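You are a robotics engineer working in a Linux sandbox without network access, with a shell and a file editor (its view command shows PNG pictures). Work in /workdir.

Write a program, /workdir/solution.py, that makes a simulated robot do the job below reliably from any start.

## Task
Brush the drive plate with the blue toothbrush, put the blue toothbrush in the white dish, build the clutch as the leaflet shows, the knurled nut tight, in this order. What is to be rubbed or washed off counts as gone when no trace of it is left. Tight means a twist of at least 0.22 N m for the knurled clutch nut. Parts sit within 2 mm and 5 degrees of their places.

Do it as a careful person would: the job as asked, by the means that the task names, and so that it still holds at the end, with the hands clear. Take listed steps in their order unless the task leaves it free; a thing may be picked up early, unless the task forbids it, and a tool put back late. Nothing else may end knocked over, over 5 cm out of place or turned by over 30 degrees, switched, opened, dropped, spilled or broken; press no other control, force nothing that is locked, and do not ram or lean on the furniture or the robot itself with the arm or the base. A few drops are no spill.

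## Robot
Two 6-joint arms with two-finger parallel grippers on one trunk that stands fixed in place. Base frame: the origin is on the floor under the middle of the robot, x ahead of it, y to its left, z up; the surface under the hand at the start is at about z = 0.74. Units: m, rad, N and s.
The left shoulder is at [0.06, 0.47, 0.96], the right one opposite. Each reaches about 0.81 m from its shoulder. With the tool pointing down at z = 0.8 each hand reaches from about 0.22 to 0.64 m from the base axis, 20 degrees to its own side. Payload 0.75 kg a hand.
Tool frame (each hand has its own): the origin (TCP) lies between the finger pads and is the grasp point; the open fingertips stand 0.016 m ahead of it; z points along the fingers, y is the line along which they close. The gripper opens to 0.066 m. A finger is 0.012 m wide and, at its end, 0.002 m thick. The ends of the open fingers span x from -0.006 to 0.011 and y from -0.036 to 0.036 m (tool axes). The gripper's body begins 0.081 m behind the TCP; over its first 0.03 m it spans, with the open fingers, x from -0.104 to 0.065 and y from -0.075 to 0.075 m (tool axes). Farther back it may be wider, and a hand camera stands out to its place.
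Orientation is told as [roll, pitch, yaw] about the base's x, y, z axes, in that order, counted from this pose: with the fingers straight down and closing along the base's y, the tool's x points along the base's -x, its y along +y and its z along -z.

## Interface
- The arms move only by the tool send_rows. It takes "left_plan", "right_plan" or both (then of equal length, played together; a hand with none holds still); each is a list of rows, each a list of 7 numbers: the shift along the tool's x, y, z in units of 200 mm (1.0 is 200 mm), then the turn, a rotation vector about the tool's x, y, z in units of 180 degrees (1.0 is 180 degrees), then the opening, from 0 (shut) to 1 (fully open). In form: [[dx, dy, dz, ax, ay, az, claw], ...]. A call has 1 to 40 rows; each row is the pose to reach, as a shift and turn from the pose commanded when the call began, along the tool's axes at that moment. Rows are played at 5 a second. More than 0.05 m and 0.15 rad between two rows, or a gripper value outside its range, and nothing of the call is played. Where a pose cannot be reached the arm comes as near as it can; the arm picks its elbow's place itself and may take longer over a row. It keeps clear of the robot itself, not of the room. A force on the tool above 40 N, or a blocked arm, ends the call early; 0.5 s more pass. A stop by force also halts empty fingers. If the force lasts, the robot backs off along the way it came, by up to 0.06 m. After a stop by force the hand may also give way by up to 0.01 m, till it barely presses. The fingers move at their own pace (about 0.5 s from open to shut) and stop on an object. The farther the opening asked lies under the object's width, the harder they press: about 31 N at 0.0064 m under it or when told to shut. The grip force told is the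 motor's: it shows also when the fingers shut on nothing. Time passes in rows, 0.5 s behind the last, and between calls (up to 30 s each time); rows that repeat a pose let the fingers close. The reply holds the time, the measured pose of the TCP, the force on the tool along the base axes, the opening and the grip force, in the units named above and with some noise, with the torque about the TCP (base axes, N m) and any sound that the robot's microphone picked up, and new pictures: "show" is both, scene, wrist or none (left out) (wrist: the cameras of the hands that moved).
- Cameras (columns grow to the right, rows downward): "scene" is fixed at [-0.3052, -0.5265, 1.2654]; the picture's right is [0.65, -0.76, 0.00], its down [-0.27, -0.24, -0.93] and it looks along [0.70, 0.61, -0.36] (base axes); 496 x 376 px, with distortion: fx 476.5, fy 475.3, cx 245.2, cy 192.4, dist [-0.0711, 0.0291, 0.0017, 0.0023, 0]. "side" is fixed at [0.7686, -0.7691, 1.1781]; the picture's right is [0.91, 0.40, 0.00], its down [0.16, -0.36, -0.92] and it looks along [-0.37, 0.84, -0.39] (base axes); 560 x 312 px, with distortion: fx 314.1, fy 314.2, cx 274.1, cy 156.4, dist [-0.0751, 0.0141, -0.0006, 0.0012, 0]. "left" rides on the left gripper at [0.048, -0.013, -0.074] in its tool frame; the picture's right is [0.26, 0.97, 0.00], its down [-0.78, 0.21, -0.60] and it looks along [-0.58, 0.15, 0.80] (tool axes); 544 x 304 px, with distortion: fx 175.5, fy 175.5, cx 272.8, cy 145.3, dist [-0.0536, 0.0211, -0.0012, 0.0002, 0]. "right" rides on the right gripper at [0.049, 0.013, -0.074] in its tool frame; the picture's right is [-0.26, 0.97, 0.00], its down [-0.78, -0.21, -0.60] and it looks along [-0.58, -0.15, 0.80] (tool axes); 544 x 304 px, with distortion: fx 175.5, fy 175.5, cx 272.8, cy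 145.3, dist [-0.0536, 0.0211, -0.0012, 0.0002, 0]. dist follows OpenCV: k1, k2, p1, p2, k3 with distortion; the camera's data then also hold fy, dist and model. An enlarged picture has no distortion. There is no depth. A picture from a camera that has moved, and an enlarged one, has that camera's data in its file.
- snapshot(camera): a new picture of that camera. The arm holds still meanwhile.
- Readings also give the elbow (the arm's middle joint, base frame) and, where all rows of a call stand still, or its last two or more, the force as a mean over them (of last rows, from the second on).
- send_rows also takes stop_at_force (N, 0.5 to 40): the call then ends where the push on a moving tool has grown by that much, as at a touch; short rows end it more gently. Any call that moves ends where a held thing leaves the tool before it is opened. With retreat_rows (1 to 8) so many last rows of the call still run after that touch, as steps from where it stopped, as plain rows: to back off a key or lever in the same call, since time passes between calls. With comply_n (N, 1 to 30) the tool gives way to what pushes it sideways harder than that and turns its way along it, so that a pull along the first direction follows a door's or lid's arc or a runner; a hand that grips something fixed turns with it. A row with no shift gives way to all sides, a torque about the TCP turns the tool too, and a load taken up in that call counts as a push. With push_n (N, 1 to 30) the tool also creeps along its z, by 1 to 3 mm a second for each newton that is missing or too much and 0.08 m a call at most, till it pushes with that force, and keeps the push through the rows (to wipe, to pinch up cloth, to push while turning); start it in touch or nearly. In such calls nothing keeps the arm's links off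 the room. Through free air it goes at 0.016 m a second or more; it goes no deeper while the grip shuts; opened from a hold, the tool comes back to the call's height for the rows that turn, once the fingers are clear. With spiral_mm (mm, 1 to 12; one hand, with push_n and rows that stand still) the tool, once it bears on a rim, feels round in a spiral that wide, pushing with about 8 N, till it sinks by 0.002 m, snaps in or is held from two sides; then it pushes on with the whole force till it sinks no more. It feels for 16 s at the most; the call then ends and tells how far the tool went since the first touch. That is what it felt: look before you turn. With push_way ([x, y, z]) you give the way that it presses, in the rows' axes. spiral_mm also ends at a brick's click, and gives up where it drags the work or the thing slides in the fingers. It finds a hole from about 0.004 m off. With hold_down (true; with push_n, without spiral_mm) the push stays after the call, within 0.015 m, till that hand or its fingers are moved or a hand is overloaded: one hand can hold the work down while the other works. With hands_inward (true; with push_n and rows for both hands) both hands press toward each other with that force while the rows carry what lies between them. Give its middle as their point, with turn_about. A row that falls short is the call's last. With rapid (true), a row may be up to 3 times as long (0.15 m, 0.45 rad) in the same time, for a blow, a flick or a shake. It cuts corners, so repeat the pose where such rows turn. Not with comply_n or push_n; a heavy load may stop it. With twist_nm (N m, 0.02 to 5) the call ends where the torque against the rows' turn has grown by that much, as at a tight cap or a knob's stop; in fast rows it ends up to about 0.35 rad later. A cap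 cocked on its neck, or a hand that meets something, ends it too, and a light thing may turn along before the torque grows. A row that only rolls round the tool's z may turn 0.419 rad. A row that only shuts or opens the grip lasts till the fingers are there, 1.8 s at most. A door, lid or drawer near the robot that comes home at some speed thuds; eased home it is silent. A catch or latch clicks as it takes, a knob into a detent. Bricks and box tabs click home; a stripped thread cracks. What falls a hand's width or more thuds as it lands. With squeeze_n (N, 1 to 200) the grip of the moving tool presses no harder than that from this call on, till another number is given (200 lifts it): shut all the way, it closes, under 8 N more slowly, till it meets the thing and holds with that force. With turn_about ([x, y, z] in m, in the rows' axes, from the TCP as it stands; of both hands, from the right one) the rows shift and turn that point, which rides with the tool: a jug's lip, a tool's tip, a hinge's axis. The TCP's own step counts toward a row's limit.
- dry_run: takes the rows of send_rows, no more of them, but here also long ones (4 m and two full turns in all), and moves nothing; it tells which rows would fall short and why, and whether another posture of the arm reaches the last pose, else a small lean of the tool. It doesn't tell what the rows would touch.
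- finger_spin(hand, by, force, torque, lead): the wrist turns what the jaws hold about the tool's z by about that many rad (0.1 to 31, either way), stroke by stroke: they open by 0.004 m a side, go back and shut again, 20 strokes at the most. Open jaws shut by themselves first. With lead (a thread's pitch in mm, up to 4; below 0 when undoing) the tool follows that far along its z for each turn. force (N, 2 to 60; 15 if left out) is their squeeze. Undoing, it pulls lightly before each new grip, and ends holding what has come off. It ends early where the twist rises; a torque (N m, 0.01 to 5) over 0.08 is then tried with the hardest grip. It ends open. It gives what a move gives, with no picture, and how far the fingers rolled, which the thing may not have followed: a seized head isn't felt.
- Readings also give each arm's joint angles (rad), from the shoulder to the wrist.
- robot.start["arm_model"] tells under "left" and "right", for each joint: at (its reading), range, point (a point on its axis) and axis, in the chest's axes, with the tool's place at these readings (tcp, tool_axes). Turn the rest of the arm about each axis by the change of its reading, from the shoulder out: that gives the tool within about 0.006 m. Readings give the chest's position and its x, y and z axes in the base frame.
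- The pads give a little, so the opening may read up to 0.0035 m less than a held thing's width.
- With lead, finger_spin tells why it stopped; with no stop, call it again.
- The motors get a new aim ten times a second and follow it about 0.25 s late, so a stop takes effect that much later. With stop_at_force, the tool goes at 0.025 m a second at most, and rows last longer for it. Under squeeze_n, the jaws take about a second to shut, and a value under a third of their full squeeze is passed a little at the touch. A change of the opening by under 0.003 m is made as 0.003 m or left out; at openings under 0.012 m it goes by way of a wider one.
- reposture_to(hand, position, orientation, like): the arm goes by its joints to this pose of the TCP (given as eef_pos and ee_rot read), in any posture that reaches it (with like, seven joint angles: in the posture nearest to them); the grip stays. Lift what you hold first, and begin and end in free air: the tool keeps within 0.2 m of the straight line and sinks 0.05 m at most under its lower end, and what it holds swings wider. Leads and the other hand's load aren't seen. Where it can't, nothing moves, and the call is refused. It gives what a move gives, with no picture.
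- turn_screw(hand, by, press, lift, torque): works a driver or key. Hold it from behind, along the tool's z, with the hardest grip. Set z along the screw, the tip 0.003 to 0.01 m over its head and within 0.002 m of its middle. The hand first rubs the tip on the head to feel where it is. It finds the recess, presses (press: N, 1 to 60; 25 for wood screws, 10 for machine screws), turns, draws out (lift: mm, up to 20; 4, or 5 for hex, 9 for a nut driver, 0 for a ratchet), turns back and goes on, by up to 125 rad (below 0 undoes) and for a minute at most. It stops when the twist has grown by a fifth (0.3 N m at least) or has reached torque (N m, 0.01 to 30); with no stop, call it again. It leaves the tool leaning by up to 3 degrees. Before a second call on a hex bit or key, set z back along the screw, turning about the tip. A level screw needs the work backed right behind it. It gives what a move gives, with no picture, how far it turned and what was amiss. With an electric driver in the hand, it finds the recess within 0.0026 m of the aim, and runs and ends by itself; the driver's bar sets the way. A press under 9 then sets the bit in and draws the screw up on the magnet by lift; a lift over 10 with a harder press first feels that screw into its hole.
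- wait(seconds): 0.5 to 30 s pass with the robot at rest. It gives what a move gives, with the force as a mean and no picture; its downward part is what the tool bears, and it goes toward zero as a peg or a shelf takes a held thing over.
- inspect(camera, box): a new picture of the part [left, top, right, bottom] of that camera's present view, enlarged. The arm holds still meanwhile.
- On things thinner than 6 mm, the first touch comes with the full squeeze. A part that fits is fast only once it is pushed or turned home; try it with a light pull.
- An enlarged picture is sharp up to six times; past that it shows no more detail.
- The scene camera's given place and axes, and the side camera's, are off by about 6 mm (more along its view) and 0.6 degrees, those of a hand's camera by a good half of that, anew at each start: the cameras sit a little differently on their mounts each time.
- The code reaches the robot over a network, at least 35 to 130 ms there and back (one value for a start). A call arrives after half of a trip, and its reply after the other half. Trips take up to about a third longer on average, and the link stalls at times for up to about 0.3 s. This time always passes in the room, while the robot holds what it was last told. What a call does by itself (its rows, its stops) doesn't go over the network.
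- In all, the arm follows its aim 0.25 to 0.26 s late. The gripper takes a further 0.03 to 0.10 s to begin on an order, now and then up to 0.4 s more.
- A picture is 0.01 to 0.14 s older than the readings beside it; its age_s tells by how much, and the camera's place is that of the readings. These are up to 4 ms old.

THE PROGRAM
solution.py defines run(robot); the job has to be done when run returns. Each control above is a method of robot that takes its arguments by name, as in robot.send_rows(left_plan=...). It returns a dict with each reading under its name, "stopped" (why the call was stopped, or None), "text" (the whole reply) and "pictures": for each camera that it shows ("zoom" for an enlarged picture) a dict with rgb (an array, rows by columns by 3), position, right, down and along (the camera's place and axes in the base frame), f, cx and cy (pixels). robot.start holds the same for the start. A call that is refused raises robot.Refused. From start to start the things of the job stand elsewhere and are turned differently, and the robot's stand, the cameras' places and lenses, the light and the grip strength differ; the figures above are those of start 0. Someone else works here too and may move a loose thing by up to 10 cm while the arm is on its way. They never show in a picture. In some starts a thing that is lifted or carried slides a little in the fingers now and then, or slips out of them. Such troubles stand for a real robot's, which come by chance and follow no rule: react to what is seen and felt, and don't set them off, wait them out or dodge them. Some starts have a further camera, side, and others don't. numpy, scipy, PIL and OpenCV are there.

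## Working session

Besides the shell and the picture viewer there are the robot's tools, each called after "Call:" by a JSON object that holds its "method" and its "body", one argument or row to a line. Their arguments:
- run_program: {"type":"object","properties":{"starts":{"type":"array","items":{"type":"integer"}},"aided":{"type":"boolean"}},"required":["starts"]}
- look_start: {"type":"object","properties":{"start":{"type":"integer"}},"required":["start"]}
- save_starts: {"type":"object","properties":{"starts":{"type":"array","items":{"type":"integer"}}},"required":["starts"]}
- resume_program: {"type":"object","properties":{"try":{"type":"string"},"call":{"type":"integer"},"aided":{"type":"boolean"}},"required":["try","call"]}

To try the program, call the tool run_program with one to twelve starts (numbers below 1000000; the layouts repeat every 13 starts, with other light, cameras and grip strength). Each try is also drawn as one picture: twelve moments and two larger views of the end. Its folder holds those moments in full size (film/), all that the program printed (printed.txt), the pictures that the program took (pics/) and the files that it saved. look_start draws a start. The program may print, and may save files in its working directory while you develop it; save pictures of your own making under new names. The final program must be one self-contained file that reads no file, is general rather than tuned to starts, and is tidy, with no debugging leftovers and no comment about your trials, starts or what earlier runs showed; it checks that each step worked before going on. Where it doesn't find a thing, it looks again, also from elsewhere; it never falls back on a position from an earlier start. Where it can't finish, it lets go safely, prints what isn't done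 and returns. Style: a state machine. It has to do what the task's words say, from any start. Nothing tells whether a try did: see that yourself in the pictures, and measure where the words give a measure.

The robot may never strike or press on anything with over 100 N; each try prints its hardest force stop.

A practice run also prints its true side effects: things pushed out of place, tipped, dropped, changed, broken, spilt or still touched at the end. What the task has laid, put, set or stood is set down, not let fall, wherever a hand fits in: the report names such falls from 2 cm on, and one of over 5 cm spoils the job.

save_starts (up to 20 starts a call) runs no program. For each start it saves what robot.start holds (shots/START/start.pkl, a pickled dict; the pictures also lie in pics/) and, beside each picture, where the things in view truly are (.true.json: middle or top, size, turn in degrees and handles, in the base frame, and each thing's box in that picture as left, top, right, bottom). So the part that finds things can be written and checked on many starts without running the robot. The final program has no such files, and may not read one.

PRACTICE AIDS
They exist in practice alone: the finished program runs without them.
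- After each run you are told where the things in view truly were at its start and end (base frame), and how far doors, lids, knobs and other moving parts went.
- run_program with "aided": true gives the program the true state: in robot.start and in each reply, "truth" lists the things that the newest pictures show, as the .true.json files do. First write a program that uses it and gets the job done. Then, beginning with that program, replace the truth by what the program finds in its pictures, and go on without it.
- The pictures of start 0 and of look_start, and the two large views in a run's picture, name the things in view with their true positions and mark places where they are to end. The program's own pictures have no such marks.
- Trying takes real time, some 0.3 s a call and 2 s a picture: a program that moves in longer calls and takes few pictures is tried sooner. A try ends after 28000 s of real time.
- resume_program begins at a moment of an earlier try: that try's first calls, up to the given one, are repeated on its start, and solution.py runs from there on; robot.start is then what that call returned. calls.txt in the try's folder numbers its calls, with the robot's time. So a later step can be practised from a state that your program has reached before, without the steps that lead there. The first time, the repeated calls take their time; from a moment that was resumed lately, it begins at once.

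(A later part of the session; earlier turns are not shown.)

```bash
cd /workdir && ls runs | tail -12; ls runs/049_start305 | head -20; cat runs/049_start305/printed.txt | uniq -c | head -30; cat src/i_a_world.py
```

```text
047_start212
048_start79
048_start81
048_start83
048_start85
049_start300
049_start301
049_start302
049_start303
049_start304
049_start305
049_start306
calls.txt
film
film.png
pics
printed.txt
solution.py
      1 Trouble: the spring does not sit in its place.
     18 Trouble: the spring is out of reach.
      1 Not done: build the clutch; tighten the nut.


# ----------------------------------------------------------------------------- what lies where

class Thing:
    """Something on the table, where it was last seen."""

    def __init__(self, kind, T, level=TABLE):
        self.kind, self.T = kind, T
        self.level = level          # the height that it lies flat on, if that is known
        self.spot = None            # its place in the calibration, for as long as it stays put
        self.rest = None            # what it lies on, if not on the table
        self.known = False          # it has been seen from close by
        self.moves = 0              # how often it has been moved to a handier place
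        self.fitted = False

    @property
    def middle(self):
        return move(self.T, UP * self.kind.height / 2)

    @property
    def points(self):
        return move(self.T, self.kind.points)

    @property
    def lying(self):
        """Whether it has fallen over."""
        return self.T[2, 2] < 0.7

    @property
    def landmark(self):
        return self.kind in LANDMARKS and self.level is not None and not self.fitted

    def sits_in(self, seat):
        off = inv(seat) @ self.T
        return length(off[:2, 3]) < 2 * MM and abs(off[2, 3]) + 0.5 * self.kind.reach * tilt_of(off) < 2.3 * MM

    def spread(self, doubt, turn):
        """The covariance, in its own frame, of its pose if it may be this far off along the table."""
        rise, tilt = (0, 0) if self.level is not None else (max(doubt / 2, 2 * MM), max(10 * doubt, 2 * DEG))
        back = carry(pose(axes=self.T[:3, :3].T))
        return back @ scatter([doubt, doubt, rise], [tilt, tilt, turn]) @ back.T

    def postures(self, bearing, steepest=0.4):
        """The other ways in which the thing may lie at its place, with their levels."""
        upright = flat(*self.T[:3, 3], yaw_of(self.T))
        if self.kind is BRUSH:
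            ways = [(T, TABLE) for T in (ON_BRISTLES, *FALLEN)] + [(np.eye(4), None)]
            x, y, _ = move(self.T, UP * 20 * MM)
            return [(flat(x, y, TABLE, yaw) @ T, level) for T, level in ways for yaw in spokes(2, yaw_of(self.T))]
        if self.kind is SPRING:
            on_side = pose((-SPRING.height / 2, 0, SPRING.radius), rot([0, np.pi / 2, 0]))
            return [(flat(*self.T[:3, 3], bearing + yaw) @ on_side, self.level)
                    for yaw in np.arange(100, 270, 20) * DEG if not self.lying]
        leans = [polar(lean, spokes(round(1 + 23 * lean))) for lean in np.arange(0, steepest + 0.1, 0.2)]
        return [(upright @ pose(axes=rot(lean)), None) for lean in np.vstack(leans) if self.kind is not DISH]


AWKWARD = 8                 # the cost of a pose that is taken only for want of a better one


class World:
    """The things that are known, and the room that they leave."""

    CARRY = 45 * MM             # nothing travels lower than this over the table

    def __init__(self):
        self.things = []
        self.ground = np.zeros((0, 2))      # points where things were found, so that there is table

    def all(self, kind):
        return [thing for thing in self.things if thing.kind is kind]

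    def one(self, kind):
        return self.all(kind)[0]

    def add(self, thing):
        """Enter a thing, and its rest unless that is known already."""
        if thing.rest:
            known = [rest for rest in self.all(thing.rest.kind) if length(rest.middle - thing.rest.middle) < 0.04]
            self.things += [] if known else [thing.rest]
            thing.rest = (known or [thing.rest])[0]
        self.things.append(thing)

    def vacancy(self, kind, place):
        """How believable it is, from 0 to 1, that one more such thing lies at a place."""
        belief = 1.0
        for thing in self.things:
            if thing.kind is LEAFLET:
                belief *= (place - thing.T[:2, 3]) @ unit(thing.T[:2, 0]) < 0
            elif thing.kind is kind:
                belief *= length(place - thing.middle[:2]) > kind.radius + 8 * MM
            elif thing.kind is not DISC_REST and within(thing.points, place):
                belief = min(belief, 0.5)
        return belief

    def clearance(self, points, ignore=(), enough=20 * MM, floor=True):
        """How far the nearest of the points is from the robot's platform, any thing or, with floor, the table."""
        low, high = points.min(0), points.max(0)
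        least = min(enough, low[2] - TABLE) if floor else enough
        if low[0] < PLATFORM[0] + least:
            least = min(least, np.max(points[:, ::2] - PLATFORM, 1).min())
        for thing in self.things:
            kind, place = thing.kind, thing.T[:3, 3]
            if thing not in ignore and length(place - place.clip(low, high)) < kind.reach + least:
                local = (points - place) @ thing.T[:3, :3]
                near = local[np.all(np.abs(local - kind.box[0]) < kind.box[1] + max(least, 0.0), 1)]
                least = min(least, kind.shape.distance(near).min()) if len(near) else least
        return least

    def lift(self, points):
        """How much higher the points have to be to pass over everything."""
        lift = max(0.0, TABLE + self.CARRY - points[:, 2].min())
        while lift < 0.2 and self.clearance(points + UP * lift) < 20 * MM:
            lift += 8 * MM
        return lift

    def way_out(self, thing):
        """The shift that draws a fallen thing out from under the clutch; None if it can be lifted as it lies."""
        jig = self.one(JIG).T[:3, 3]
        points, outward = thing.points - jig, unit((thing.middle - jig) * [1, 1, 0])
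        under = points[(np.hypot(*points.T[:2]) < 64 * MM) & (points[:, 2] < 36 * MM)]
        if len(under):
            return outward * (68 * MM - (under @ outward).min()) + UP * (36 * MM - under[:, 2].max())
        return None

    def drop(self, thing):
        """Let a thing fall straight down, on whatever is under its rim."""
        thing.T, thing.known = flat(*thing.T[:3, 3], yaw_of(thing.T)), False
        rim = thing.kind.points[np.linalg.norm(thing.kind.points[:, :2], axis=1) > 0.9 * thing.kind.radius]
        rim = np.r_[rim, rim * [0.85, 0.85, 1]]
        while (room := self.clearance(move(thing.T, rim), [thing])) > 2 * MM:
            thing.T = shifted(thing.T, -UP * room)
        if thing.kind in (SPRING, NUT) and thing.T[2, 3] < TABLE + 3 * MM:
            thing.T[2, 3] = thing.level = TABLE

    def crowding(self, T, width, thing):
        """How tight a pose is for the hand that is at a thing; infinite if it does not fit.
        At a disc, the fingertips come right down on what lies below."""
        points = move(T, finger_points(width)) + UP * (4 if thing.kind in DISCS else 0.5) * MM
        fingers = self.clearance(points, [thing], 4 * MM)
        room = self.clearance(move(T, BODY)) if fingers > 0 else 0.0
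        if room < 1 * MM:
            return np.inf
        return 2 * (1 - fingers / (4 * MM)) ** 2 + 2 * (1 - room / (20 * MM)) ** 2 + AWKWARD * (room < 6 * MM)

    def free_spots(self, thing, shoulders, prop=None):
        """Places with room for a thing, the best for arms with these shoulders first.
        With a prop, they are those at which the thing overlaps its rim."""
        taken = np.vstack([other.points[:, :2] for other in self.things if other not in (thing, prop)])
        outline = outline_of(self.ground)
        spots = np.mgrid[0.2:0.8:0.01, -0.6:0.7:0.01].reshape(2, -1).T
        if prop:
            spots = (prop.middle + polar(95 * MM, spokes(48)))[:, :2]
        spots = spots[[cv2.pointPolygonTest(outline, tuple(spot.tolist()), False) > 0 for spot in spots]]
        room = cKDTree(taken).query(spots)[0] - thing.kind.radius
        far = np.max([np.linalg.norm(spots - shoulder[:2], axis=1) for shoulder in shoulders], 0)
        cost = 4 * (1 - room / 0.035).clip(0) ** 2 + ((far - 0.5) / 0.1).clip(0) ** 2
        chosen = []
        for index in np.argsort(cost):
            if room[index] > 4 * MM and all(length(spots[index] - spot[:2]) > 0.025 for spot in chosen):
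                chosen.append(np.r_[spots[index], TABLE])
            if len(chosen) == 6:
                break
        return chosen


def outline_of(points):
    return cv2.convexHull(points[:, :2].astype(np.float32))


def within(points, place):
    """Whether a place lies within the outline of some points, seen from above."""
    return cv2.pointPolygonTest(outline_of(points), tuple(place[:2].tolist()), False) > 0
```

```bash
cd /workdir && cat src/d_parts.py src/f_hand.py; cat exp/dev3.py exp/drop2.py exp/sq.py
```

```text
# ----------------------------------------------------------------------------- the parts

TABLE = 0.74
PLATFORM = (0.18, 0.835)        # the front and the top of the platform that the arms stand on
REST = 14 * MM                  # height of the wooden rests under the discs
KEY = -np.pi / 2                # where the jig's key points
FACE = 6.15 * MM                # height of the drive plate's face
HUB_TOP, PLATE_TOP, SHAFT_TOP, STUD_TOP = 55 * MM, 86.6 * MM, 88.5 * MM, 102.5 * MM      # heights on the jig
ON_BRISTLES = pose(-UP * 10 * MM, rot([0, -7 * DEG, 0]))        # the toothbrush on the table
FALLEN = [pose(UP * height * MM, rot([roll * DEG, 0, 0]) @ rot([0, -1.5 * DEG, 0])) @ pose(-UP * 20 * MM)
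          for roll, height in ((180, 3), (100, 6.5), (-100, 6.5))]      # on its back and on its sides
HOLES = polar(38.04, spokes(7, -4.35 * DEG)) * MM        # the spring holes, from the keyway on


def jig_shape():
    s, sides, notches = Shape(2 * np.pi), spokes(4), spokes(6, KEY)
    s.line((69.15, -65, 10.2), (69.15, 65, 10.2), 24, (-1, 0, 0), sides)
    s.line((69.15, -65, 0), (69.15, 65, 0), 24, (1, 0, 0), sides)
    for side in sides:
        s.ring(5.25, 14.9, 12, -1, polar(83.35, side + np.pi / 4))
    s.ring(51.3, 45.8, 120, -1)
    s.ring(51.3, 40.2, 120, 1)
    s.ring(29.55, 54.65, 90, -1, gaps=(6, KEY, 9.2))
    s.ring(29.55, 45.8, 90, 1, gaps=(6, KEY, 9.2))
    s.line((25.4, -3, 54.65), (25.4, 3, 54.65), 3, (-1, 0, 0), notches)
    for sign in (1, -1):
        s.line((25.9, 4.1 * sign, 53.65), (28.9, 4.1 * sign, 53.65), 2, (0, sign, 0), notches)
        s.line((29.25, 4.1 * sign, 46.8), (29.25, 4.1 * sign, 52.6), 3, (1, 0, 0), notches)
        s.line((1.6 * sign, -10, 55.6), (1.6 * sign, -10, 66), 4)
    s.ring(7.85, 54.65, 20, 1)
    s.ring(4.95, 102.5, 20)
    s.block((-70, -70, 0), (70, 70, 15))
    s.body(0, 23.2, 10, 40.2)
    s.body(0, 51.3, 40.2, 45.8)
    s.body(0, 29.1, 45.8, 54.65)
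    s.body(0, 7.85, 54.65, 88.5, 10)
    s.body(0, 5.85, 88.5, 102.5, 4)
    return s


def friction_shape():
    s, tabs = Shape(np.pi / 4), spokes(8)
    s.ring(49.45, 3.45, 128)
    s.ring(30.8, 3.45, 96)
    s.line((54.45, -5, 2.6), (54.45, 5, 2.6), 4, (-1, 0, 0), tabs)
    for sign in (1, -1):
        s.line((50.5, 5.95 * sign, 2.6), (54, 5.95 * sign, 2.6), 2, (0, -sign, 0), tabs)
    s.body(30.8, 49.45, 0, 3.45)
    return s


def steel_shape():
    s, teeth = Shape(np.pi / 3), spokes(6)
    s.ring(50, 2.05, 128)
    s.ring(50, 0.5, 128, 1)
    s.ring(30.35, 2.05, 96, gaps=(6, 0, 8.2))
    s.ring(30.35, 0.5, 96, -1, gaps=(6, 0, 8.2))
    s.line((26.65, -2.6, 2.05), (26.65, 2.6, 2.05), 3, turns=teeth)
    for sign in (1, -1):
        s.line((27.1, 3.1 * sign, 2.05), (29.6, 3.1 * sign, 2.05), 2, (0, -sign, 0), teeth)
    s.body(30.35, 50, 0.5, 2.05)
    return s


def plate_shape():
    s, tabs = Shape(2 * np.pi), spokes(8, 15.95 * DEG)
    s.twins = spokes(len(HOLES))[1:]
    s.ring(56.85, 6.15, 128, gaps=(8, tabs[0], 17), plain=1)
    s.line((61.2, -5.9, 6.95), (61.2, 5.9, 6.95), 4, (-1, 0, 0), tabs)
    s.line((55.2, -5.9, 6.95), (55.2, 5.9, 6.95), 4, turns=tabs, plain=1)
    for sign in (1, -1):
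        s.line((56.2, 6.9 * sign, 6.95), (60.7, 6.9 * sign, 6.95), 3, (0, -sign, 0), tabs)
    for hole in HOLES:
        s.ring(6.2, 6.15, 20, 0, hole / MM, plain=-1)
    s.ring(2.45, 6.15, 12, 0, polar(49.8, 175.95 * DEG), plain=-1)
    s.ring(9.8, 34.25, 30, gaps=(1, 0, 7), plain=-1)
    s.body(9.8, 14.2, 6.15, 34.25)
    s.body(9.8, 56.85, 3, 6.15)
    s.body(9.8, 19, 6.15, 8)
    return s


def cover_shape():
    s = Shape()
    s.ring(46.55, 3.0, 128, -1)
    s.ring(46.55, 0.85, 128, 1)
    s.ring(20.6, 12.8, 64)
    s.ring(20.6, 3.0, 64, 1)
    s.ring(14.2, 12.8, 48)
    s.body(14.2, 46.55, 0.85, 3.0)
    s.body(14.2, 20.6, 3.0, 12.8, 3)
    return s


def nut_shape():
    s = Shape()
    s.ring(17.5, 14.5, 80, weight=0.5)
    s.ring(17.5, 0.5, 80, 1, weight=0.5)
    s.ring(6.2, 14.5, 40)
    s.body(6.2, 17.5, 0.5, 14.5, 6)
    return s


def spring_shape():
    s = Shape()
    s.ring(5.72, 22.1, 40, -1)
    s.ring(5.72, 0.5, 40, 1)
    s.ring(3.85, 22.1, 30)
    s.body(3.85, 5.76, 0.5, 22.1, 12)
    return s


def brush_shape():
    """The brush as it lies on its rest: the head toward +x, the bristles down."""
    s = Rod((-10, 30), (6.8, 4.3))
    side = [(-95, 0), (-93.5, 4), (-88, 6.8), (-60, 6.7), (-20, 5.7), (-3, 5.8), (28, 3.1), (39, 3.1),
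            (51, 6.2), (84, 5.9), (92.5, 3.6), (95, 0)]
    for (a, u), (b, v) in zip(side, side[1:]):
        for sign in (1, -1):
            s.line((a, u * sign, 20 - 0.022 * a), (b, v * sign, 20 - 0.022 * b), 2 + int((b - a) / 3),
                   weight=2 if b - a < 3 else 1)
    s.block((-95, -7, 19), (-25, 7, 28))
    s.block((-25, -6, 16), (45, 6, 25))
    s.block((45, -6, 4.5), (89, 6, 20))
    s.block((89, -4, 14), (95, 4, 19))
    return s


def brush_rest_shape():
    s = Shape(np.pi)
    for x in (-42.5, 42.5):
        for sign in (1, -1):
            s.line((x + 4.8 * sign, -20, 16), (x + 4.8 * sign, 20, 16), 10)
            s.line((x - 4, 20 * sign, 16), (x + 4, 20 * sign, 16), 3)
    s.block((-48, -20, 0), (48, 20, 16))
    return s


def disc_rest_shape():
    s, both = Shape(np.pi), spokes(2)
    for y in (24, 32):
        s.line((-50, y, 14), (50, y, 14), 40, turns=both)
    s.line((50, 24, 14), (50, 32, 14), 4, turns=both)
    s.line((10, -22, 4), (10, 22, 4), 18, turns=both)
    s.block((-50, 24, 0), (50, 32, 14))
    s.block((-50, -32, 0), (50, -24, 14))
    s.block((-10, -24, 0), (10, 24, 4))
    return s


def dish_shape():
    s, both = Shape(np.pi), spokes(2)
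    s.line((-108, 50, 19), (108, 50, 19), 60, turns=both)
    s.line((120, -38, 19), (120, 38, 19), 24, turns=both)
    s.block((-120, -50, 0), (120, 50, 4))
    for sign in (1, -1):
        s.block((-120, 47.5 * sign - 2.5, 0), (120, 47.5 * sign + 2.5, 20))
        s.block((117.5 * sign - 2.5, -50, 0), (117.5 * sign + 2.5, 50, 20))
    return s


def leaflet_shape():
    """The board, from the middle of its lower edge."""
    s = Shape(2 * np.pi)
    s.block((0, -215, 0), (15, 215, 300))
    return s


def clutch_shape():
    """The room that the finished clutch takes up on the jig."""
    s = Shape()
    for radius, top in ((61, 60), (47, 81), (21, 91)):
        s.body(0, radius, 45, top)
    return s


class Kind:
    """A sort of thing: its shape, how many the job has, its weight and its extent."""

    def __init__(self, name, shape, count=1, weight=0.0):
        self.name, self.shape, self.count, self.weight = name, shape, count, weight
        self.points = shape.hull()
        self.radius = np.linalg.norm(self.points[:, :2], axis=1).max()
        self.height = self.points[:, 2].max()
        self.reach = np.hypot(self.radius, self.height)
        self.box = (self.points.max(0) + self.points.min(0)) / 2, np.ptp(self.points, axis=0) / 2


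JIG = Kind("jig", jig_shape())
FRICTION = Kind("friction disc", friction_shape(), 2)
STEEL = Kind("steel disc", steel_shape())
PLATE = Kind("drive plate", plate_shape(), weight=3.0)
COVER = Kind("spring cover", cover_shape(), weight=0.9)
NUT = Kind("knurled nut", nut_shape(), weight=0.6)
SPRING = Kind("spring", spring_shape(), 7)
BRUSH = Kind("toothbrush", brush_shape())
BRUSH_REST = Kind("brush rest", brush_rest_shape())
DISC_REST = Kind("disc rest", disc_rest_shape(), 3)
DISH = Kind("dish", dish_shape())
LEAFLET = Kind("leaflet", leaflet_shape())
CLUTCH = Kind("clutch", clutch_shape())
DISCS = (FRICTION, STEEL)
LANDMARKS = (JIG, PLATE, FRICTION, STEEL, COVER)        # large and sharp enough to calibrate on

# ----------------------------------------------------------------------------- the hand

OPENING = 66 * MM
TIP = np.array([3.2, 0.0, 16.0]) * MM       # middle of the fingertips' ends, in the tool frame


def finger_corners(width, side):
    """Corners of a finger's front part: four at the tip, then four farther back."""
    corners = np.array([[-1.8, -0.1, 16], [8.2, -0.1, 16], [8.2, 1.57, 16], [-1.8, 1.57, 16],
                        [-14.8, 3.5, -21.5], [15.7, 3.5, -21.5], [15.7, 18.7, -21.5],
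                        [-14.8, 18.7, -21.5]]) * MM
    return (corners + [0, width / 2, 0]) * [1, side, 1]


@cache
def finger_points(width, back=75 * MM):
    """Points all over both fingers, as far as that from their ends."""
    corners = np.array([finger_corners(width, side) for side in (1, -1)]).reshape(2, 2, 4, 3)
    edges = np.roll(corners, -1, 2) - corners
    rings = np.concatenate([corners, corners + edges / 2] + [(corners + edges * t)[:, :, ::2] for t in (0.25, 0.75)], 2)
    tip, taper = rings[:, 0].reshape(-1, 3), (rings[:, 1] - rings[:, 0]).reshape(-1, 3) / (37.5 * MM)
    levels = np.r_[0:61:4, 75] * MM
    return np.vstack([tip + taper * np.minimum(z, [60 * MM, 60 * MM, z]) for z in levels[levels <= back]])


def body_points():
    """Points on the gripper's body. It is a cross: the fingers' rail, and a camera to either side of it."""
    rail = product(((-33, -97), (-22, -75), (0, -75), (22, -75), (33, -97)), np.linspace(-75, 75, 15))
    cameras = product([(x, -81) for x in range(-104, -30, 10)]
                      + [(-104, -111), (35, -78), (45, -74), (55, -71), (63, -75), (66, -83), (66, -111)],
                      np.linspace(-25, 25, 6))
    return np.array([(x, y, z) for (x, z), y in [*rail, *cameras]]) * MM


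BODY = body_points()
WRIST = polar(50 * MM, spokes(8), np.arange(-0.26, -0.1, 0.03)[:, None]).reshape(-1, 3)


def leaning(heading, tilt):
    """The tool's axes when the fingers point down and, by the tilt, toward the heading."""
    return rot(UP * heading) @ rot([0, -tilt, 0]) @ FINGERS_DOWN


def finger_shape(width, mount):
    """The outline of both fingers as their camera sees it."""
    shape = Shape(2 * np.pi)
    for side in (1, -1):
        corners = finger_corners(width, side)
        seen = move(inv(mount), corners)
        hull = cv2.convexHull((seen[:, :2] / seen[:, 2:]).astype(np.float32), returnPoints=False)
        for a, b in zip(hull.ravel(), np.roll(hull.ravel(), -1)):
            if min(a, b) < 4:
                shape.line(corners[a] / MM, corners[b] / MM, 8 if max(a, b) < 4 else 24, plain=0)
    return shape


def mask(view, points):
    """Strike the hull of some points out of a picture."""
    pixels = view.pixels(points[points[:, 2] > 4 * MM])
    if len(pixels):
        cv2.fillConvexPoly(view.free, cv2.convexHull(np.round(pixels).astype(np.int32)), 0)


def mask_fingers(view, width, mount, margin=1.0 * MM):
    """Strike the fingers out of a picture from their camera."""
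    for side in (1, -1):
        corners = finger_corners(width, side)
        back = corners[4:] + 0.9 * (corners[4:] - corners[:4]) + [0, side * 8 * MM, 0]
        mask(view, move(inv(mount), np.r_[corners, back]))
    size = 2 * int(margin * view.f / 0.1 + 1.5) + 1
    view.free = cv2.erode(view.free, cv2.getStructuringElement(cv2.MORPH_ELLIPSE, (size, size)))


import re, pickle, time, builtins, traceback, sys
np.set_printoptions(precision=2,suppress=True,linewidth=170)
_out=open('out.txt','w')
def print(*a,**k): builtins.print(*a,**k,file=_out,flush=True)
NAMES={FRICTION:'friction disc',STEEL:'steel disc',PLATE:'drive plate',COVER:'spring cover',NUT:'knurled clutch nut',SPRING:'clutch spring',BRUSH:'blue toothbrush',BRUSH_REST:'brush rest',DISH:'brush dish'}
def truth(reply,name):
    t=reply.get('truth',[]); t=t if isinstance(t,list) else t['things']
    return [x for x in t if x['name']==name]
def mm(T): return np.r_[T[:3,3]*1e3,rotvec(T)/DEG]
def desc(arm,T): return 't%2.0f h%4.0f s%.3f'%(tilt_of(T)/DEG,wrap(np.arctan2(-T[0,1],T[1,1])-arm.bearing(T[:3,3]))/DEG,arm.chain.stretch(inv(arm.base)@T))
LOG=[]; MOVES=[]; TROUBLES=[]; BaseHand=Hand
class Spy:
    """keeps the truth of the last picture"""
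    opening=None
    def __init__(s,r): s.r=r; s.start=r.start; s.last={}; s.Refused=r.Refused
    def inspect(s,**k): s.last=s.r.inspect(**k); return s.last
    def __getattr__(s,n): return getattr(s.r,n)
class Hand(BaseHand):
    def read(self,reply):
        super().read(reply)
        odd=[l for l in reply.get('text','').split('\n') if l and not re.fullmatch(r'stops so far: \d+(, the hardest at \d+ N)?',l) and not l.startswith(('time','left_','right_','chest','left joints','right joints'))]
        if odd and reply is not self.robot.start: print('   TEXT',' | '.join(odd)[:200])
    def send(s,route,learn=None,**o):
        lag=s.lag.copy(); ok=super().send(route,learn,**o); MOVES.append(dict(hand=s.name,route=np.array(route),q=s.q,side=s.side.copy(),lag=lag,learn=learn,ok=ok,held=s.held and s.held.kind.name,force=s.force,aim=s.aim,t=s.reply['time'],by=sys._getframe(2).f_code.co_name)); return ok
    def keep(s,tag,v,items=(),**more):
        im=v.rgb[:,:,::-1].copy()
        for sh,T,col in items:
            _,px,_,w,_=v.outline(sh,T)
            for u in px[w>0][::2]: cv2.circle(im,tuple(np.round(u*16).astype(int)),10,col,-1,cv2.LINE_AA,4)
        cv2.imwrite('d%03d_%s.jpg'%(len(LOG),tag.replace(' ','')),im)
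        LOG.append(dict(tag=tag,hand=s.name,rgb=v.rgb,f=v.f,c=v.centre,told=v.told,q=v.q,width=s.width,M=s.mount,cam=s.camera(v),Ts=[i[1] for i in items],free=np.packbits(v.free),truth=s.robot.last.get('truth'),**more))
    def true(s,kind,T):
        ts=truth(s.robot.last,NAMES.get(kind,'-')); c=move(T,UP*kind.height/2)
        if not ts: return ''
        t=min(ts,key=lambda t:length(np.array(t.get('centre',t.get('top')))-c)); p=np.array(t.get('centre',t.get('top')))
        return 'T(%d,%d,%d) d%s y%d/%d t%s'%(*np.round((p-UP*TABLE)*1e3),np.round((c-p)*1e3).astype(int),t['yaw'],round(yaw_of(T)/DEG),t.get('tilt'))
    def note(s,what,*a):
        if what in('sight','hold'):
            v,kind,fit,T,*w=a; s.keep(what+'_'+kind.name,v,[(kind.shape,fit.T,(0,255,255))],prior=T,by=sys._getframe(2).f_code.co_name,share=fit.share)
            print('  %d %s %s %.2f %d'%(len(LOG)-1,what,kind.name,fit.share,fit.count),np.round(mm(inv(T)@s.camera(v)@fit.T),1),'w%.1f wide %.2f'%(s.width*1e3,w[0].share) if what=='hold' else '',s.true(kind,s.camera(v)@fit.T))
        elif what=='disc': print('  disc',a[0]*1e3,'yaw %.1f dip %.1f'%(a[1]/DEG,tilt_of(a[2])/DEG),s.force)
        elif what=='rub': print(' %.1f:%.1f/%.0f/%.0fN'%(a[0]*1e3,a[2]*1e3,a[1]*1e3,s.force[2]),end='')
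        elif what=='mount': s.keep('mount',a[0],[(a[1],a[2].T,(0,255,255))]); print('  mount %.2f'%a[2].share,step_of(inv(s.told_mount)@inv(a[2].T))[:3]*1e3)
        elif what=='tint': print('  tint',' '.join('%3.0f'%(x*1e3) for x in a[0]))
        else: print('  '+what,*[np.round(np.array(x)*1e3,1) for x in a],s.force,'w%.1f'%(s.width*1e3))
    def take(s,thing,grip):
        print('  grip',s.name,desc(s,thing.T@grip.T),'w%.0f'%(grip.width*1e3),'flush'*grip.flush); super().take(thing,grip)
class Dev(Job):
    def note(s,trouble):
        if not isinstance(trouble,Mishap): print(traceback.format_exc())
        TROUBLES.append(str(trouble))
        if TROUBLES[-6:].count(TROUBLES[-1])>=(2 if 'to be found' in TROUBLES[-1] else 5) and 'slipped' not in TROUBLES[-1]: raise KeyboardInterrupt
    def scan(s,hand,*a,**k):
        shots=super().scan(hand,*a,**k)
        for _,v in shots: hand.keep('survey',v)
        return shots
    def take_stock(s,shots):
        r=super().take_stock(shots); print('  stock',r,' '.join('%s(%d,%d)'%(t.kind.name[:6],*(t.T[:2,3]*1e3)) for t in s.world.things)); return r
def _traced(name):
    f=getattr(Job,name)
    def g(s,*a):
        print('\n=='[name not in('rub','inspect_plate'):],name,'t=%.0f'%max(h.reply['time'] for h in s.hands),'cpu %.0f'%time.process_time(),s.step[0].name if name in('take_part','fit_part') else ''); return f(s,*a)
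    setattr(Dev,name,g)
for _n in 'right_brush coax_disc clear_jig recover give_up finish calibrate_left calibrate_right survey take_brush turn_plate rub inspect_plate stow take_part fit_part check_seat tighten shift search put_down'.split(): _traced(_n)
_best=Planner.best
def _b(s,*a):
    r=_best(s,*a)
    if sys._getframe(1).f_code.co_name=='take_part': print('  cost %.1f'%r[2],end='')
    return r
Planner.best=_b
_stroke,_turns,_place=Planner.stroke,Planner.turns,Planner.place_for
def _s(s,hand,plate,angle,grasp):
    T,half,cost=_stroke(s,hand,plate,angle,grasp)
    if T is not None and sys._getframe(1).f_code.co_name=='rub': B=inv(plate.T)@T@inv(grasp); p=move(B,BRISTLES); a=np.arctan2(p[1],p[0]); print('  stroke want %.0f at %.0f r%.0f skew %.0f half %.0f rubcost %.1f'%(wrap(angle)/DEG,a/DEG,length(p[:2])*1e3,wrap(yaw_of(B)-a-np.pi/2,np.pi)/DEG,half*1e3,cost),desc(hand,T))
    return T,half,cost
def _t(s,hand,nut):
    g,a,b=_turns(s,hand,nut); print('  turns tilt %.0f range %.0f'%(tilt_of(g)/DEG,(a-b)/DEG)); return g,a,b
def _p(s,hand,places,rise):
    p=_place(s,hand,places,rise); print('  place',p is not None and desc(hand,p@hand.grasp)); return p
Planner.stroke,Planner.turns,Planner.place_for=_s,_t,_p
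def run(robot):
    j=Dev(Spy(robot))
    try: j.run()
    except BaseException: print(traceback.format_exc())
    finally: pickle.dump(dict(log=LOG,moves=MOVES,errors={a.name:a.errors for a in j.hands},start=robot.start),open('log.pkl','wb'))
_shift=Planner.shift
def _sh(s,hand,thing,user,onward,limit=np.inf):
    t=time.process_time(); g,p,c=_shift(s,hand,thing,user,onward,limit); print('  shiftplan',hand.name,thing.kind.name,'c %.1f'%c,p is not None and ('(%d,%d) lean %.0f'%(*(p[:2,3]*1e3),tilt_of(p)/DEG),desc(hand,p@g.T)),'cpu %.0f'%(time.process_time()-t)); return g,p,c
Planner.shift=_sh
_coax=Planner.coaxing
def _c(s,hand,disc):
    g=_coax(s,hand,disc); print('  coax',g and (desc(hand,s.world.one(JIG).T@g.T),'open %.0f'%(g.opening*1e3))); return g
Planner.coaxing=_c
# ---- injected drops of discs and cover on the way to the jig, no brushing, no springs
import os
RNG=np.random.default_rng(int.from_bytes(os.urandom(4),'little'))
STEPS[4:]=[(COVER,59.6*MM),(NUT,NUT_ON)]
DROPS={FRICTION:[.8,3],STEEL:[.85,3],PLATE:[0,0],SPRING:[0,0],COVER:[.9,2],NUT:[0,0],BRUSH:[0,0]}
def _send_rows(s,**k):
    if getattr(s,'opening',None):
        plan=k.get('left_plan') or k['right_plan']
        for row in plan[-4:]: row[6]=s.opening
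        s.opening=None
    return s.r.send_rows(**k)
Spy.send_rows=_send_rows
PlainHand=Hand
class Hand(PlainHand):
    fuse=None
    def burden(s,w):
        super().burden(w); s.fuse=None
        if s.held and DROPS[s.held.kind][1]>0 and RNG.random()<DROPS[s.held.kind][0]: s.fuse=RNG.uniform(.025,.11) if RNG.random()<.7 else -1
    def send(s,route,learn=None,**o):
        if s.held and s.fuse is not None and len(route)>5 and sys._getframe(1).f_code.co_name=='travel':
            jig=s.world.one(JIG).T[:2,3]; d=np.array([length((s.tool_at(q)@inv(s.grasp))[:2,3]-jig) for q in route])
            k=int(RNG.integers(2,len(route)-2)) if s.fuse<0 or d.min()>s.fuse else int(np.argmax(d<s.fuse))
            if s.fuse>0 and d.min()<s.fuse and k>0:
                w=(d[k-1]-s.fuse)/(d[k-1]-d[k]); last=route[k-1]+w*(route[k]-route[k-1]); part=list(route[:k])+[last]*4
            else: part=list(route[:k+1])+[route[k]]*3
            kind=s.held.kind; s.fuse=None; DROPS[kind][1]-=1
            if len(part)>30: super().send(part[:-8]); part=part[-8:]
            s.robot.opening=(s.width+7*MM)/OPENING; super().send(part); s.grip(0); print('  DROP',kind.name,np.round(((s.tool@inv(s.grasp))[:3,3]-np.r_[jig,TABLE])*1e3),'w%.1f'%(s.width*1e3))
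            return s.width>.5*s.hold.width
        return super().send(route,learn,**o)
Dev.brush=lambda s:s.begin(s.build)
Job.PATIENCE=200
_build=Job.build
Dev.build=lambda s:s.begin(s.finish) if s.step[0] is NUT or max(h.reply['time'] for h in s.hands)>1900 else _build(s)
Dev.clear_jig=lambda s:(setattr(s,'cleared',True),s.begin(s.build))[1]
# ---- no brushing; the plate is turned off and squared again; the nut's tightness is probed
Dev.brush=lambda s:s.begin(s.build)
TARGETS=[2.2,0,-2.2,0]
_askew=Job.askew
Dev.askew=property(lambda s:_askew.fget(s)-TARGETS[0]*DEG if TARGETS else _askew.fget(s))
def _truths(s,tag):
    h=s.left; h.view(s.world.one(PLATE).middle,0.2); h.picture(s.world.one(PLATE).points,20*MM)
    f=lambda n:[(*np.round(np.array(t['centre'])*1e3).astype(int).tolist(),t['yaw'],t.get('tilt')) for t in truth(h.robot.last,n)]
    print('  TRUE',tag,'est %.1f'%(_askew.fget(s)/DEG),'plate',f('drive plate'),'fr',f('friction disc'),'springs',[(x[0],x[1],x[2],x[4]) for x in f('clutch spring')])
def _sq(s):
    print('\n== square_plate t=%.0f'%s.left.reply['time'],'target',TARGETS[0],'askew %.1f'%(s.askew/DEG))
    nxt=Job.square_plate(s)
    if nxt==s.build:
        _truths(s,TARGETS.pop(0))
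        if TARGETS: return s.begin(s.square_plate)
    return nxt
Dev.square_plate=_sq
_tw=Planner.twisting
def _t2(s,hand,plate):
    g=_tw(s,hand,plate); print('  twisting',g and (desc(hand,plate.T@g.T),'%.1f'%s.taking(hand,plate,g))); return g
Planner.twisting=_t2
def _probe(s):
    hand,jig,nut=s.left,s.world.one(JIG),s.world.one(NUT)
    grasp,first,last=s.planner.turns(hand,nut)
    at=lambda yaw,lift=0:flat(*move(jig.T,UP*(NUT_HOME+lift)),yaw)@grasp
    def see():
        hand.claw=NUT_OPENING/OPENING; hand.travel(at(first,30*MM)); hand.picture(nut.points,30*MM)
        return [t['yaw'] for t in truth(hand.robot.last,'knurled clutch nut')]
    print('  PROBE start',see())
    for twist in (.15,.22,.28,.34,.42):
        hand.poise(at(first,6*MM)); hand.poise(at(first,.5*MM),within=1.2*MM); hand.ease(); hand.grip(0); t0=np.array(hand.reply['left_torque']); w=hand.width
        ok=hand.send([hand.joints_for(at(y,-.6*MM)) for y in np.arange(first,max(last,first-.75),-.02)[1:]],twist_nm=twist)
        st=(first-yaw_of(hand.tool@inv(grasp))+.5)%(2*np.pi)-.5; t1=np.array(hand.reply['left_torque'])
        hand.release(NUT_OPENING,30*MM)
        print('  PROBE twist',twist,'arrived',ok,'stroke %.1f'%(st/DEG),'w%.1f'%(w*1e3),t0,t1,'nut',see())
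    return s.begin(s.finish)
_tight=Dev.tighten
def _tg(s):
    nxt=_tight(s)
    return _probe(s) if nxt==s.finish else nxt
Dev.tighten=_tg
```

```bash
cd /workdir && cat lib.py mk.py; cat mock.py | head -80; cat src/g_arm.py
```

```text
import glob,os
for _f in sorted(glob.glob('/workdir/src/[a-z]_*.py')): exec(compile(open(_f).read(),_f,'exec'),globals())
"""mk.py exp/x.py : solution.py = src modules + that file; with no file: the final program, without the note hooks"""
import sys,glob,re
mods=sorted(glob.glob('/workdir/src/[a-z]_*.py'))
s=''.join(open(f).read() for f in mods+sys.argv[1:])
if len(sys.argv)==1:
    s=re.sub(r'    def note\(self[^\n]*\n        pass\n\n','',s)
    s=re.sub(r'^ *(self|hand)\.note\(.*\n','',s,flags=re.M)
    assert 'note(' not in s
open('/workdir/solution.py','w').write(s)
"""kinematic stand-in (blank pictures, faked detection): python3 mock.py layout"""
import sys,pickle,json,os,copy,numpy as np,cv2
from scipy.spatial.transform import Rotation as Ro
FD=np.diag([-1.,1,-1])
JIGS={0:(.52,.22),1:(.62,.07),2:(.47,.17),3:(.57,.12),4:(.47,.17),5:(.52,.22),6:(.47,.12),7:(.52,.12),8:(.52,.12),9:(.52,.12),10:(.47,.12),11:(.52,.17),12:(.52,.22)}
HIDDEN={3:[(.709,.148),(.648,.402),(.598,.463)]}
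class Refused(Exception): pass
def frames():
    f=sys._getframe()
    while f: yield f; f=f.f_back
class Mock:
    Refused=Refused
    def __init__(s,lay):
        s.start=pickle.load(open(f'/workdir/shots/{lay}/start.pkl','rb')); th={}
        for c in s.start['pictures']:
            for t in json.load(open(f'/workdir/shots/{lay}/pics/000_{c}.true.json'))['things']: th[(t['name'],str(t.get('centre')))]=t
        s.truth=list(th.values()); s.r={k:v for k,v in s.start.items() if k!='pictures'}; s.T={}; s.M={}; s.calls=0; s.pics=0
        for h in('left','right'):
            T=np.eye(4); T[:3,3]=s.r[h+'_eef_pos']; T[:3,:3]=Ro.from_euler('xyz',s.r[h+'_ee_rot']).as_matrix()@FD; s.T[h]=T
            p=s.start['pictures'][h]; C=np.eye(4); C[:3,3]=p['position']; C[:3,:3]=np.c_[p['right'],p['down'],p['along']]; s.M[h]=np.linalg.inv(T)@C
    def reply(s,**k):
        for h,T in s.T.items(): s.r[h+'_eef_pos']=T[:3,3].copy(); s.r[h+'_ee_rot']=Ro.from_matrix(T[:3,:3]@FD).as_euler('xyz')
        s.calls+=1; s.r['time']+=.15; s.r['text']=''; s.r['stopped']=None; return dict(s.r,**k)
    def send_rows(s,left_plan=None,right_plan=None,**o):
        for h,plan in(('left',left_plan),('right',right_plan)):
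            if plan is None: continue
            assert 1<=len(plan)<=40; last=np.eye(4)
            for row in plan:
                D=np.eye(4); D[:3,3]=np.array(row[:3])*.2; D[:3,:3]=Ro.from_rotvec(np.array(row[3:6])*np.pi).as_matrix(); d=np.linalg.inv(last)@D; last=D
                rv=Ro.from_matrix(d[:3,:3]).as_rotvec(); a=np.linalg.norm(rv); t=np.linalg.norm(d[:3,3]); k=3 if o.get('rapid') else 1
                if t>.05*k or not 0<=row[6]<=1 or (a>.15*k and not(a<.419 and np.linalg.norm(rv[:2])<1e-3 and t<1e-3)): raise Refused('row %.3f %s'%(t,rv))
            s.T[h]=s.T[h]@last; s.r[h+'_width']=row[6]*.066 if row[6]>0 else s.closed(h); n=len(plan)
        s.r['time']+=.2*n+.5; r=s.reply()
        for f in frames():
            if f.f_code.co_name=='rub' and 'lag' in f.f_locals and f.f_locals['height']<0 and 'sides' in f.f_locals and f.f_locals['rubbed']<.55:
                a=-.007/.6; R=Ro.from_rotvec([0,0,a]).as_matrix(); c=np.array([.06,-.47,0]); r['right_eef_pos']=c+R@(r['right_eef_pos']-c); r['right_ee_rot']=Ro.from_matrix(R@s.T['right'][:3,:3]@FD).as_euler('xyz')
            if f.f_code.co_name=='tighten' and 'twist_nm' in o and f.f_locals['self'].turned>37: r['text']='the torque grew; commanded pose is now'
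        return r
    def closed(s,h):
        for f in frames():
            if f.f_code.co_name=='take' and 'grip' in f.f_locals: s.__dict__[h]=f.f_locals['grip'].width
        return s.__dict__[h]
    def wait(s,seconds): s.r['time']+=seconds; return s.reply()
    def pic(s,cam,box=None):
        p=dict(s.start['pictures'][cam]); s.pics+=1
        if cam in s.T:
            C=s.T[cam]@s.M[cam]; p.update(position=C[:3,3],right=C[:3,0],down=C[:3,1],along=C[:3,2],rgb=np.full_like(p['rgb'],90))
        if box is not None:
            z=p['rgb'].shape[1]/(box[2]-box[0]); p.update(f=p['f']*z,cx=(p['cx']-box[0])*z,cy=(p['cy']-box[1])*z)
        return p
    def snapshot(s,camera): return s.reply(pictures={camera:s.pic(camera)})
    def inspect(s,camera,box): return s.reply(pictures={'zoom':s.pic(camera,box)})
def fakes(G,m,lay):
    globals().update({k:v for k,v in G.items() if k not in('print','run','__name__')})
    def fake(view,shape,T,spread,others=()):
        f=Fit(T,.9,1000,np.eye(6)*1e6); f.score=.5; return f
    class FakeChart:
        def __init__(s,*a): pass
        def things(s,kind,world):
            out=[]
            if kind is JIG: out=[Thing(JIG,flat(*JIGS[lay],TABLE))]
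            if kind is LEAFLET: out=[Thing(LEAFLET,flat(JIGS[lay][0]+.19,JIGS[lay][1],TABLE)@pose(axes=rot([0,.436,0])))]
            for t in m.truth:
                if t['name']==NAMES.get(kind):
                    c=t.get('centre',t.get('top')); z=TABLE+REST*(kind in DISCS); th=Thing(kind,flat(c[0],c[1],z,t['yaw']*DEG+(np.pi/2 if kind is DISH else 0)),z); out.append(th)
                    if kind in DISCS: th.rest=Thing(DISC_REST,flat(c[0],c[1],TABLE,t['yaw']*DEG))
            if kind is SPRING: out+=[Thing(SPRING,flat(*p,TABLE)) for p in HIDDEN.get(lay,[]) if all(length(t.T[:2,3]-p)>.02 for t in out)]
            if kind is SPRING: out+=[Thing(SPRING,flat(.3+.05*k,.6,TABLE)) for k in range(7-len(out))]
            return [t for t in out if world.vacancy(kind,t.T[:2,3])>0]
    G['locate']=fake; G['other_disc']=lambda *a:False; G['brush_colours']=lambda *a:True; G['Chart']=FakeChart; G['browning']=lambda v,T:np.zeros(16); G['refine']=lambda shape,T,*a,**k:fake(0,0,T,0); G['BaseHand'].learn_mount=lambda s,l:True; G['Hand'].keep=lambda *a,**k:None
    init=Arm.__init__
    def still(s,*a): init(s,*a); s.lag*=0
    Arm.__init__=still; Arm.learn=lambda s,t:None; Arm.burden=lambda s,w:None
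if __name__=='__main__':
    lay=int(sys.argv[1]); src=open('/workdir/solution.py').read(); d=f'/tmp/mock/{lay}'; os.makedirs(d,exist_ok=True); os.chdir(d); G={}; exec(compile(src,'/workdir/solution.py','exec'),G)
    m=Mock(lay); fakes(G,m,lay); G['run'](m); print(lay,'time %.0f'%m.r['time'],'calls',m.calls,'pics',m.pics,open('out.txt').read().strip().split('\n')[-1])

# ----------------------------------------------------------------------------- the arms

class Arm:
    """One arm: its readings, the errors found in them, and its moves.

    Poses are true ones. `errors` holds the joints' offsets (6), the base's shift and
    tilt (5) and the camera's place on its mount (6).
    """

    ERROR_SPREAD = np.r_[np.array([1.2, 1, 1, 4, 1.5, 4]) * DEG, np.array([3, 3, 4]) * MM,
                         np.full(2, 0.3 * DEG), np.array([4, 4, 7]) * MM, np.full(3, 0.4 * DEG)]
    PLAY = np.array([0.07, 0.85, 0.3, 0.1, 0.15, 0.1]) * DEG      # lag of each joint by friction
    SAG = np.array([0, -0.7, 0.1, 0, -0.2, 0]) * DEG              # and by the arm's weight
    RUN_UP = np.array([0.35, 0.3, 0.4, 0.5, 0.5, 0.5]) * DEG
    GIVE = 0.32 * DEG           # of the shoulder, for each newton in the hand
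    STRETCH = 0.594             # the farthest that the wrist goes from the shoulder
    REACH = 0.745               # and the farthest that a slanting hand takes things from
    TOUCH = 4.0                 # friction alone reads as less upward force than this

    def __init__(self, robot, name):
        self.robot, self.name = robot, name
        start = robot.start
        self.chain = Chain(start["arm_model"][name], np.array(start["chest position"]).round(2))
        self.lens = start["pictures"][name]
        self.read(start)
        self.told_mount = inv(self.told) @ View(self.lens).told
        self.errors = np.zeros(len(self.ERROR_SPREAD))
        self.claw = min(1.0, self.width / OPENING + 0.01)
        self.lag = np.c_[self.SAG, self.PLAY]           # per joint: steady part, part by direction
        self.lag_doubt = np.array([np.diag([0.5 * DEG, 0.25 * p]) ** 2 for p in self.PLAY])
        self.side = np.zeros(6)                         # which way each joint last went
        self.aim, self.goal = self.told, self.q

    def read(self, reply):
        axes = Rotation.from_euler("xyz", reply[self.name + "_ee_rot"]).as_matrix() @ FINGERS_DOWN
        self.told = pose(reply[self.name + "_eef_pos"], axes)
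        self.q = self.chain.inverse(self.told)
        self.width = reply[self.name + "_width"]
        self.force = np.array(reply[self.name + "_wrist_force"])
        self.reply = reply

    def says(self, words):
        return words in self.reply["text"]

    # -- the calibrated model

    @property
    def base(self):
        foot = self.chain.shoulder
        return pose(foot) @ nudge(np.r_[self.errors[6:11], 0]) @ pose(-foot)

    @property
    def mount(self):
        return self.told_mount @ nudge(self.errors[11:])

    def tool_at(self, q):
        return self.base @ self.chain.forward(q + self.errors[:6])[0]

    @property
    def tool(self):
        return self.tool_at(self.q)

    def joints_for(self, T):
        return self.chain.inverse(inv(self.base) @ T) - self.errors[:6]

    def camera_at(self, q):
        """The camera's pose, and its twist about the origin per joint angle and per error."""
        T, points, axes = self.chain.forward(q + self.errors[:6])
        camera = self.base @ T @ self.mount
        by_joint = np.c_[np.cross(points, axes), axes].T
        by_base = carry(pose(self.chain.shoulder))[:, :5]
        return camera, by_joint, np.c_[by_joint, by_base, carry(camera)]

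    def strain(self, T, twist=1.7):
        """How awkward a pose is for the arm; infinite if it is out of reach or twists the forearm too far."""
        told = inv(self.base) @ T
        stretch = self.chain.stretch(told)
        if not 0.17 < stretch < self.STRETCH:
            return np.inf
        q = self.chain.inverse(told) - self.errors[:6]
        low, high = self.chain.limits.T
        if np.any((q < low + 0.05) | (q > high - 0.05)) or q[4] < 0.3 or abs(q[3]) > twist:
            return np.inf
        return (max(0, (stretch - 0.56) / 0.034) ** 2 + max(0, (0.8 - q[4]) / 0.4) ** 2
                + 0.5 * q[3] ** 2 + 0.1 * q[5] ** 2)

    # -- moves

    def send(self, route, learn=None, **options):
        """Play joint angles as rows, each led by the lag that its joints will have."""
        aims, last, pace = [], self.aim, 3 if options.get("rapid") else 1
        for q in route:
            self.side = np.clip(self.side + (q - self.goal) / (0.06 * DEG), -1, 1)
            self.goal = q
            aim = self.chain.forward(q + self.lag[:, 0] + self.lag[:, 1] * self.side)[0]
            step = step_of(inv(last) @ aim)
            count = 1 + int(max(length(step[:3]) / 0.048, length(step[3:]) / 0.145) / pace)
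            aims += [last @ nudge(step * (k + 1) / count) for k in range(count)]
            last = aim
        rows = []
        for aim in aims:
            step = step_of(inv(self.aim) @ aim)
            rows.append([*(step[:3] / 0.2).tolist(), *(step[3:] / np.pi).tolist(), self.claw])
            if len(rows) == 40 or length(step[3:]) > 2.5 or aim is aims[-1]:
                self.read(self.robot.send_rows(**{self.name + "_plan": rows}, **options))
                self.aim, rows = aim, []
                if self.reply["stopped"] or self.says("commanded pose is now") or self.says("out of reach"):
                    self.resume()
                    return False
        if learn is not None and self.force[2] < self.TOUCH:
            self.learn(learn)
        return True

    def resume(self):
        """Take up from the readings after the robot has moved the arm by itself."""
        self.side, self.goal, self.aim = np.zeros(6), self.q, self.told
        self.lag_doubt[:, 0, 0] += (0.3 * self.PLAY) ** 2

    def learn(self, travel):
        """Correct the joints' lags by how far they came to rest from their goal."""
        for j, miss in enumerate(self.goal - self.q):
            doubt, h = self.lag_doubt[j], np.array([1.0, self.side[j]])
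            doubt[0, 0] += (0.1 * DEG) ** 2 * (0.5 + 10 * travel)
            gain = doubt @ h / (h @ doubt @ h + (0.13 * DEG) ** 2)
            self.lag[j] += gain * np.clip(miss, -2 * DEG, 2 * DEG)
            doubt -= np.outer(gain, h @ doubt)
        play = np.clip(self.lag[:, 1], self.PLAY - 0.1 * DEG, 1.5 * self.PLAY)
        self.lag = np.c_[self.lag[:, 0] + (self.lag[:, 1] - play) * self.side, play]

    def burden(self, weight):
        """Allow for the shoulder's sag under a weight that is taken up or, below 0, put off."""
        self.lag[1, 0] -= weight * self.GIVE
        self.lag_doubt[1, 0, 0] += (0.5 * weight * self.GIVE) ** 2

    def line(self, T, step, start=None):
        """Joint angles along a straight line of the tool."""
        start = self.tool_at(self.goal) if start is None else start
        shift, turn = T[:3, 3] - start[:3, 3], rotvec(T @ inv(start))
        count = int(np.ceil(max(length(shift) / step, length(turn) / 0.13, 1)))
        return [self.joints_for(pose(start[:3, 3] + shift * t, rot(turn * t) @ start[:3, :3]))
                for t in np.arange(1, count + 1) / count]

    def sweep(self, q):
        """Joint angles along a straight line of the joints."""
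        change = q - self.goal
        count = int(np.ceil(max(np.abs(change) @ [0.65, 0.65, 0.4, 0.2, 0.2, 0] / 0.035,
                                length(change) / 0.12, 1)))
        return list(self.goal + np.outer(np.arange(1, count + 1) / count, change))

    def slide(self, T, step, **options):
        route = self.line(T, step)
        return self.send(route + route[-1:], **options)

    def stroke(self, T, height, free=False):
        """Come down on a pose from above. The joints stick, so each takes a run-up and arrives
        from a known side. A stroke that touches nothing teaches how far they lag."""
        heights = np.r_[np.linspace(height, 2.5 * MM, 1 + int(height / (4 * MM))), 1 * MM, 0, 0]
        down = [self.joints_for(shifted(T, UP * z)) for z in heights]
        start = down[0] - np.where(down[-1] >= down[0], 1, -1) * self.RUN_UP
        route = self.line(shifted(T, UP * height), 8 * MM)[:-1] + [start, start] + down
        return self.send(route, learn=0.1 if free else None)

    def miss(self, T, point=TIP):
        """By what a point of the hand is off from where it would be at this pose."""
        return move(self.tool, point) - move(T, point)

    def poise(self, T, point=TIP, within=0.7 * MM):
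        """Repeat strokes in free air until they end close to the pose."""
        for _ in range(4):
            if not self.stroke(T, 9 * MM, free=True):
                return False
            if length(self.miss(T, point)) < within:
                break
        return True

    def ease(self):
        """Take the strain off the shoulder, which would else creep on or keep pressing."""
        self.side[1] *= 0.4
        self.goal = np.r_[self.goal[0], self.q[1], self.goal[2:]]

    def raised(self, T, lift):
        """The pose that much higher, drawn in as far as the arm's reach demands."""
        inward = unit(np.r_[(self.chain.shoulder - T[:3, 3])[:2], 0])
        for pull in np.arange(0, 0.2, 0.003):
            high = shifted(T, UP * lift + inward * pull)
            if self.chain.stretch(inv(self.base) @ high) < self.STRETCH + 3 * MM:
                break
        return high

    def grip(self, width, rows=4, **options):
        self.claw = float(np.clip(width / OPENING, 0, 1))
        return self.send([self.goal] * rows, **options)

    def bearing(self, point):
        """The direction from the shoulder to a point."""
        return np.arctan2(*(point - self.chain.shoulder)[1::-1])

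    # -- pictures

    def look(self, points=None, margin=0.1, zoom=6.0):
        """A picture from the hand's camera, enlarged round points given in the camera's frame."""
        size = np.array(self.lens["rgb"].shape[1::-1], float)
        low, span = np.zeros(2), size
        if points is not None:
            xy = points[:, :2] / np.maximum(points[:, 2:], 0.02)
            square = np.minimum(np.sum(xy ** 2, 1, keepdims=True), 3)
            xy *= 1 + self.lens["dist"][0] * square + self.lens["dist"][1] * square ** 2
            pixels = np.clip(xy * self.lens["f"] + [self.lens["cx"], self.lens["cy"]], 0, size)
            span = size * np.clip(np.max(np.ptp(pixels, axis=0) / size) * (1 + margin), 1 / zoom, 1)
            low = np.clip((pixels.min(0) + pixels.max(0) - span) / 2, 0, size - span)
        box = [int(v) for v in np.round(np.r_[low, low + span])]
        view = View(self.robot.inspect(camera=self.name, box=box)["pictures"]["zoom"])
        view.q = self.chain.inverse(view.told @ inv(self.told_mount))
        return view
```

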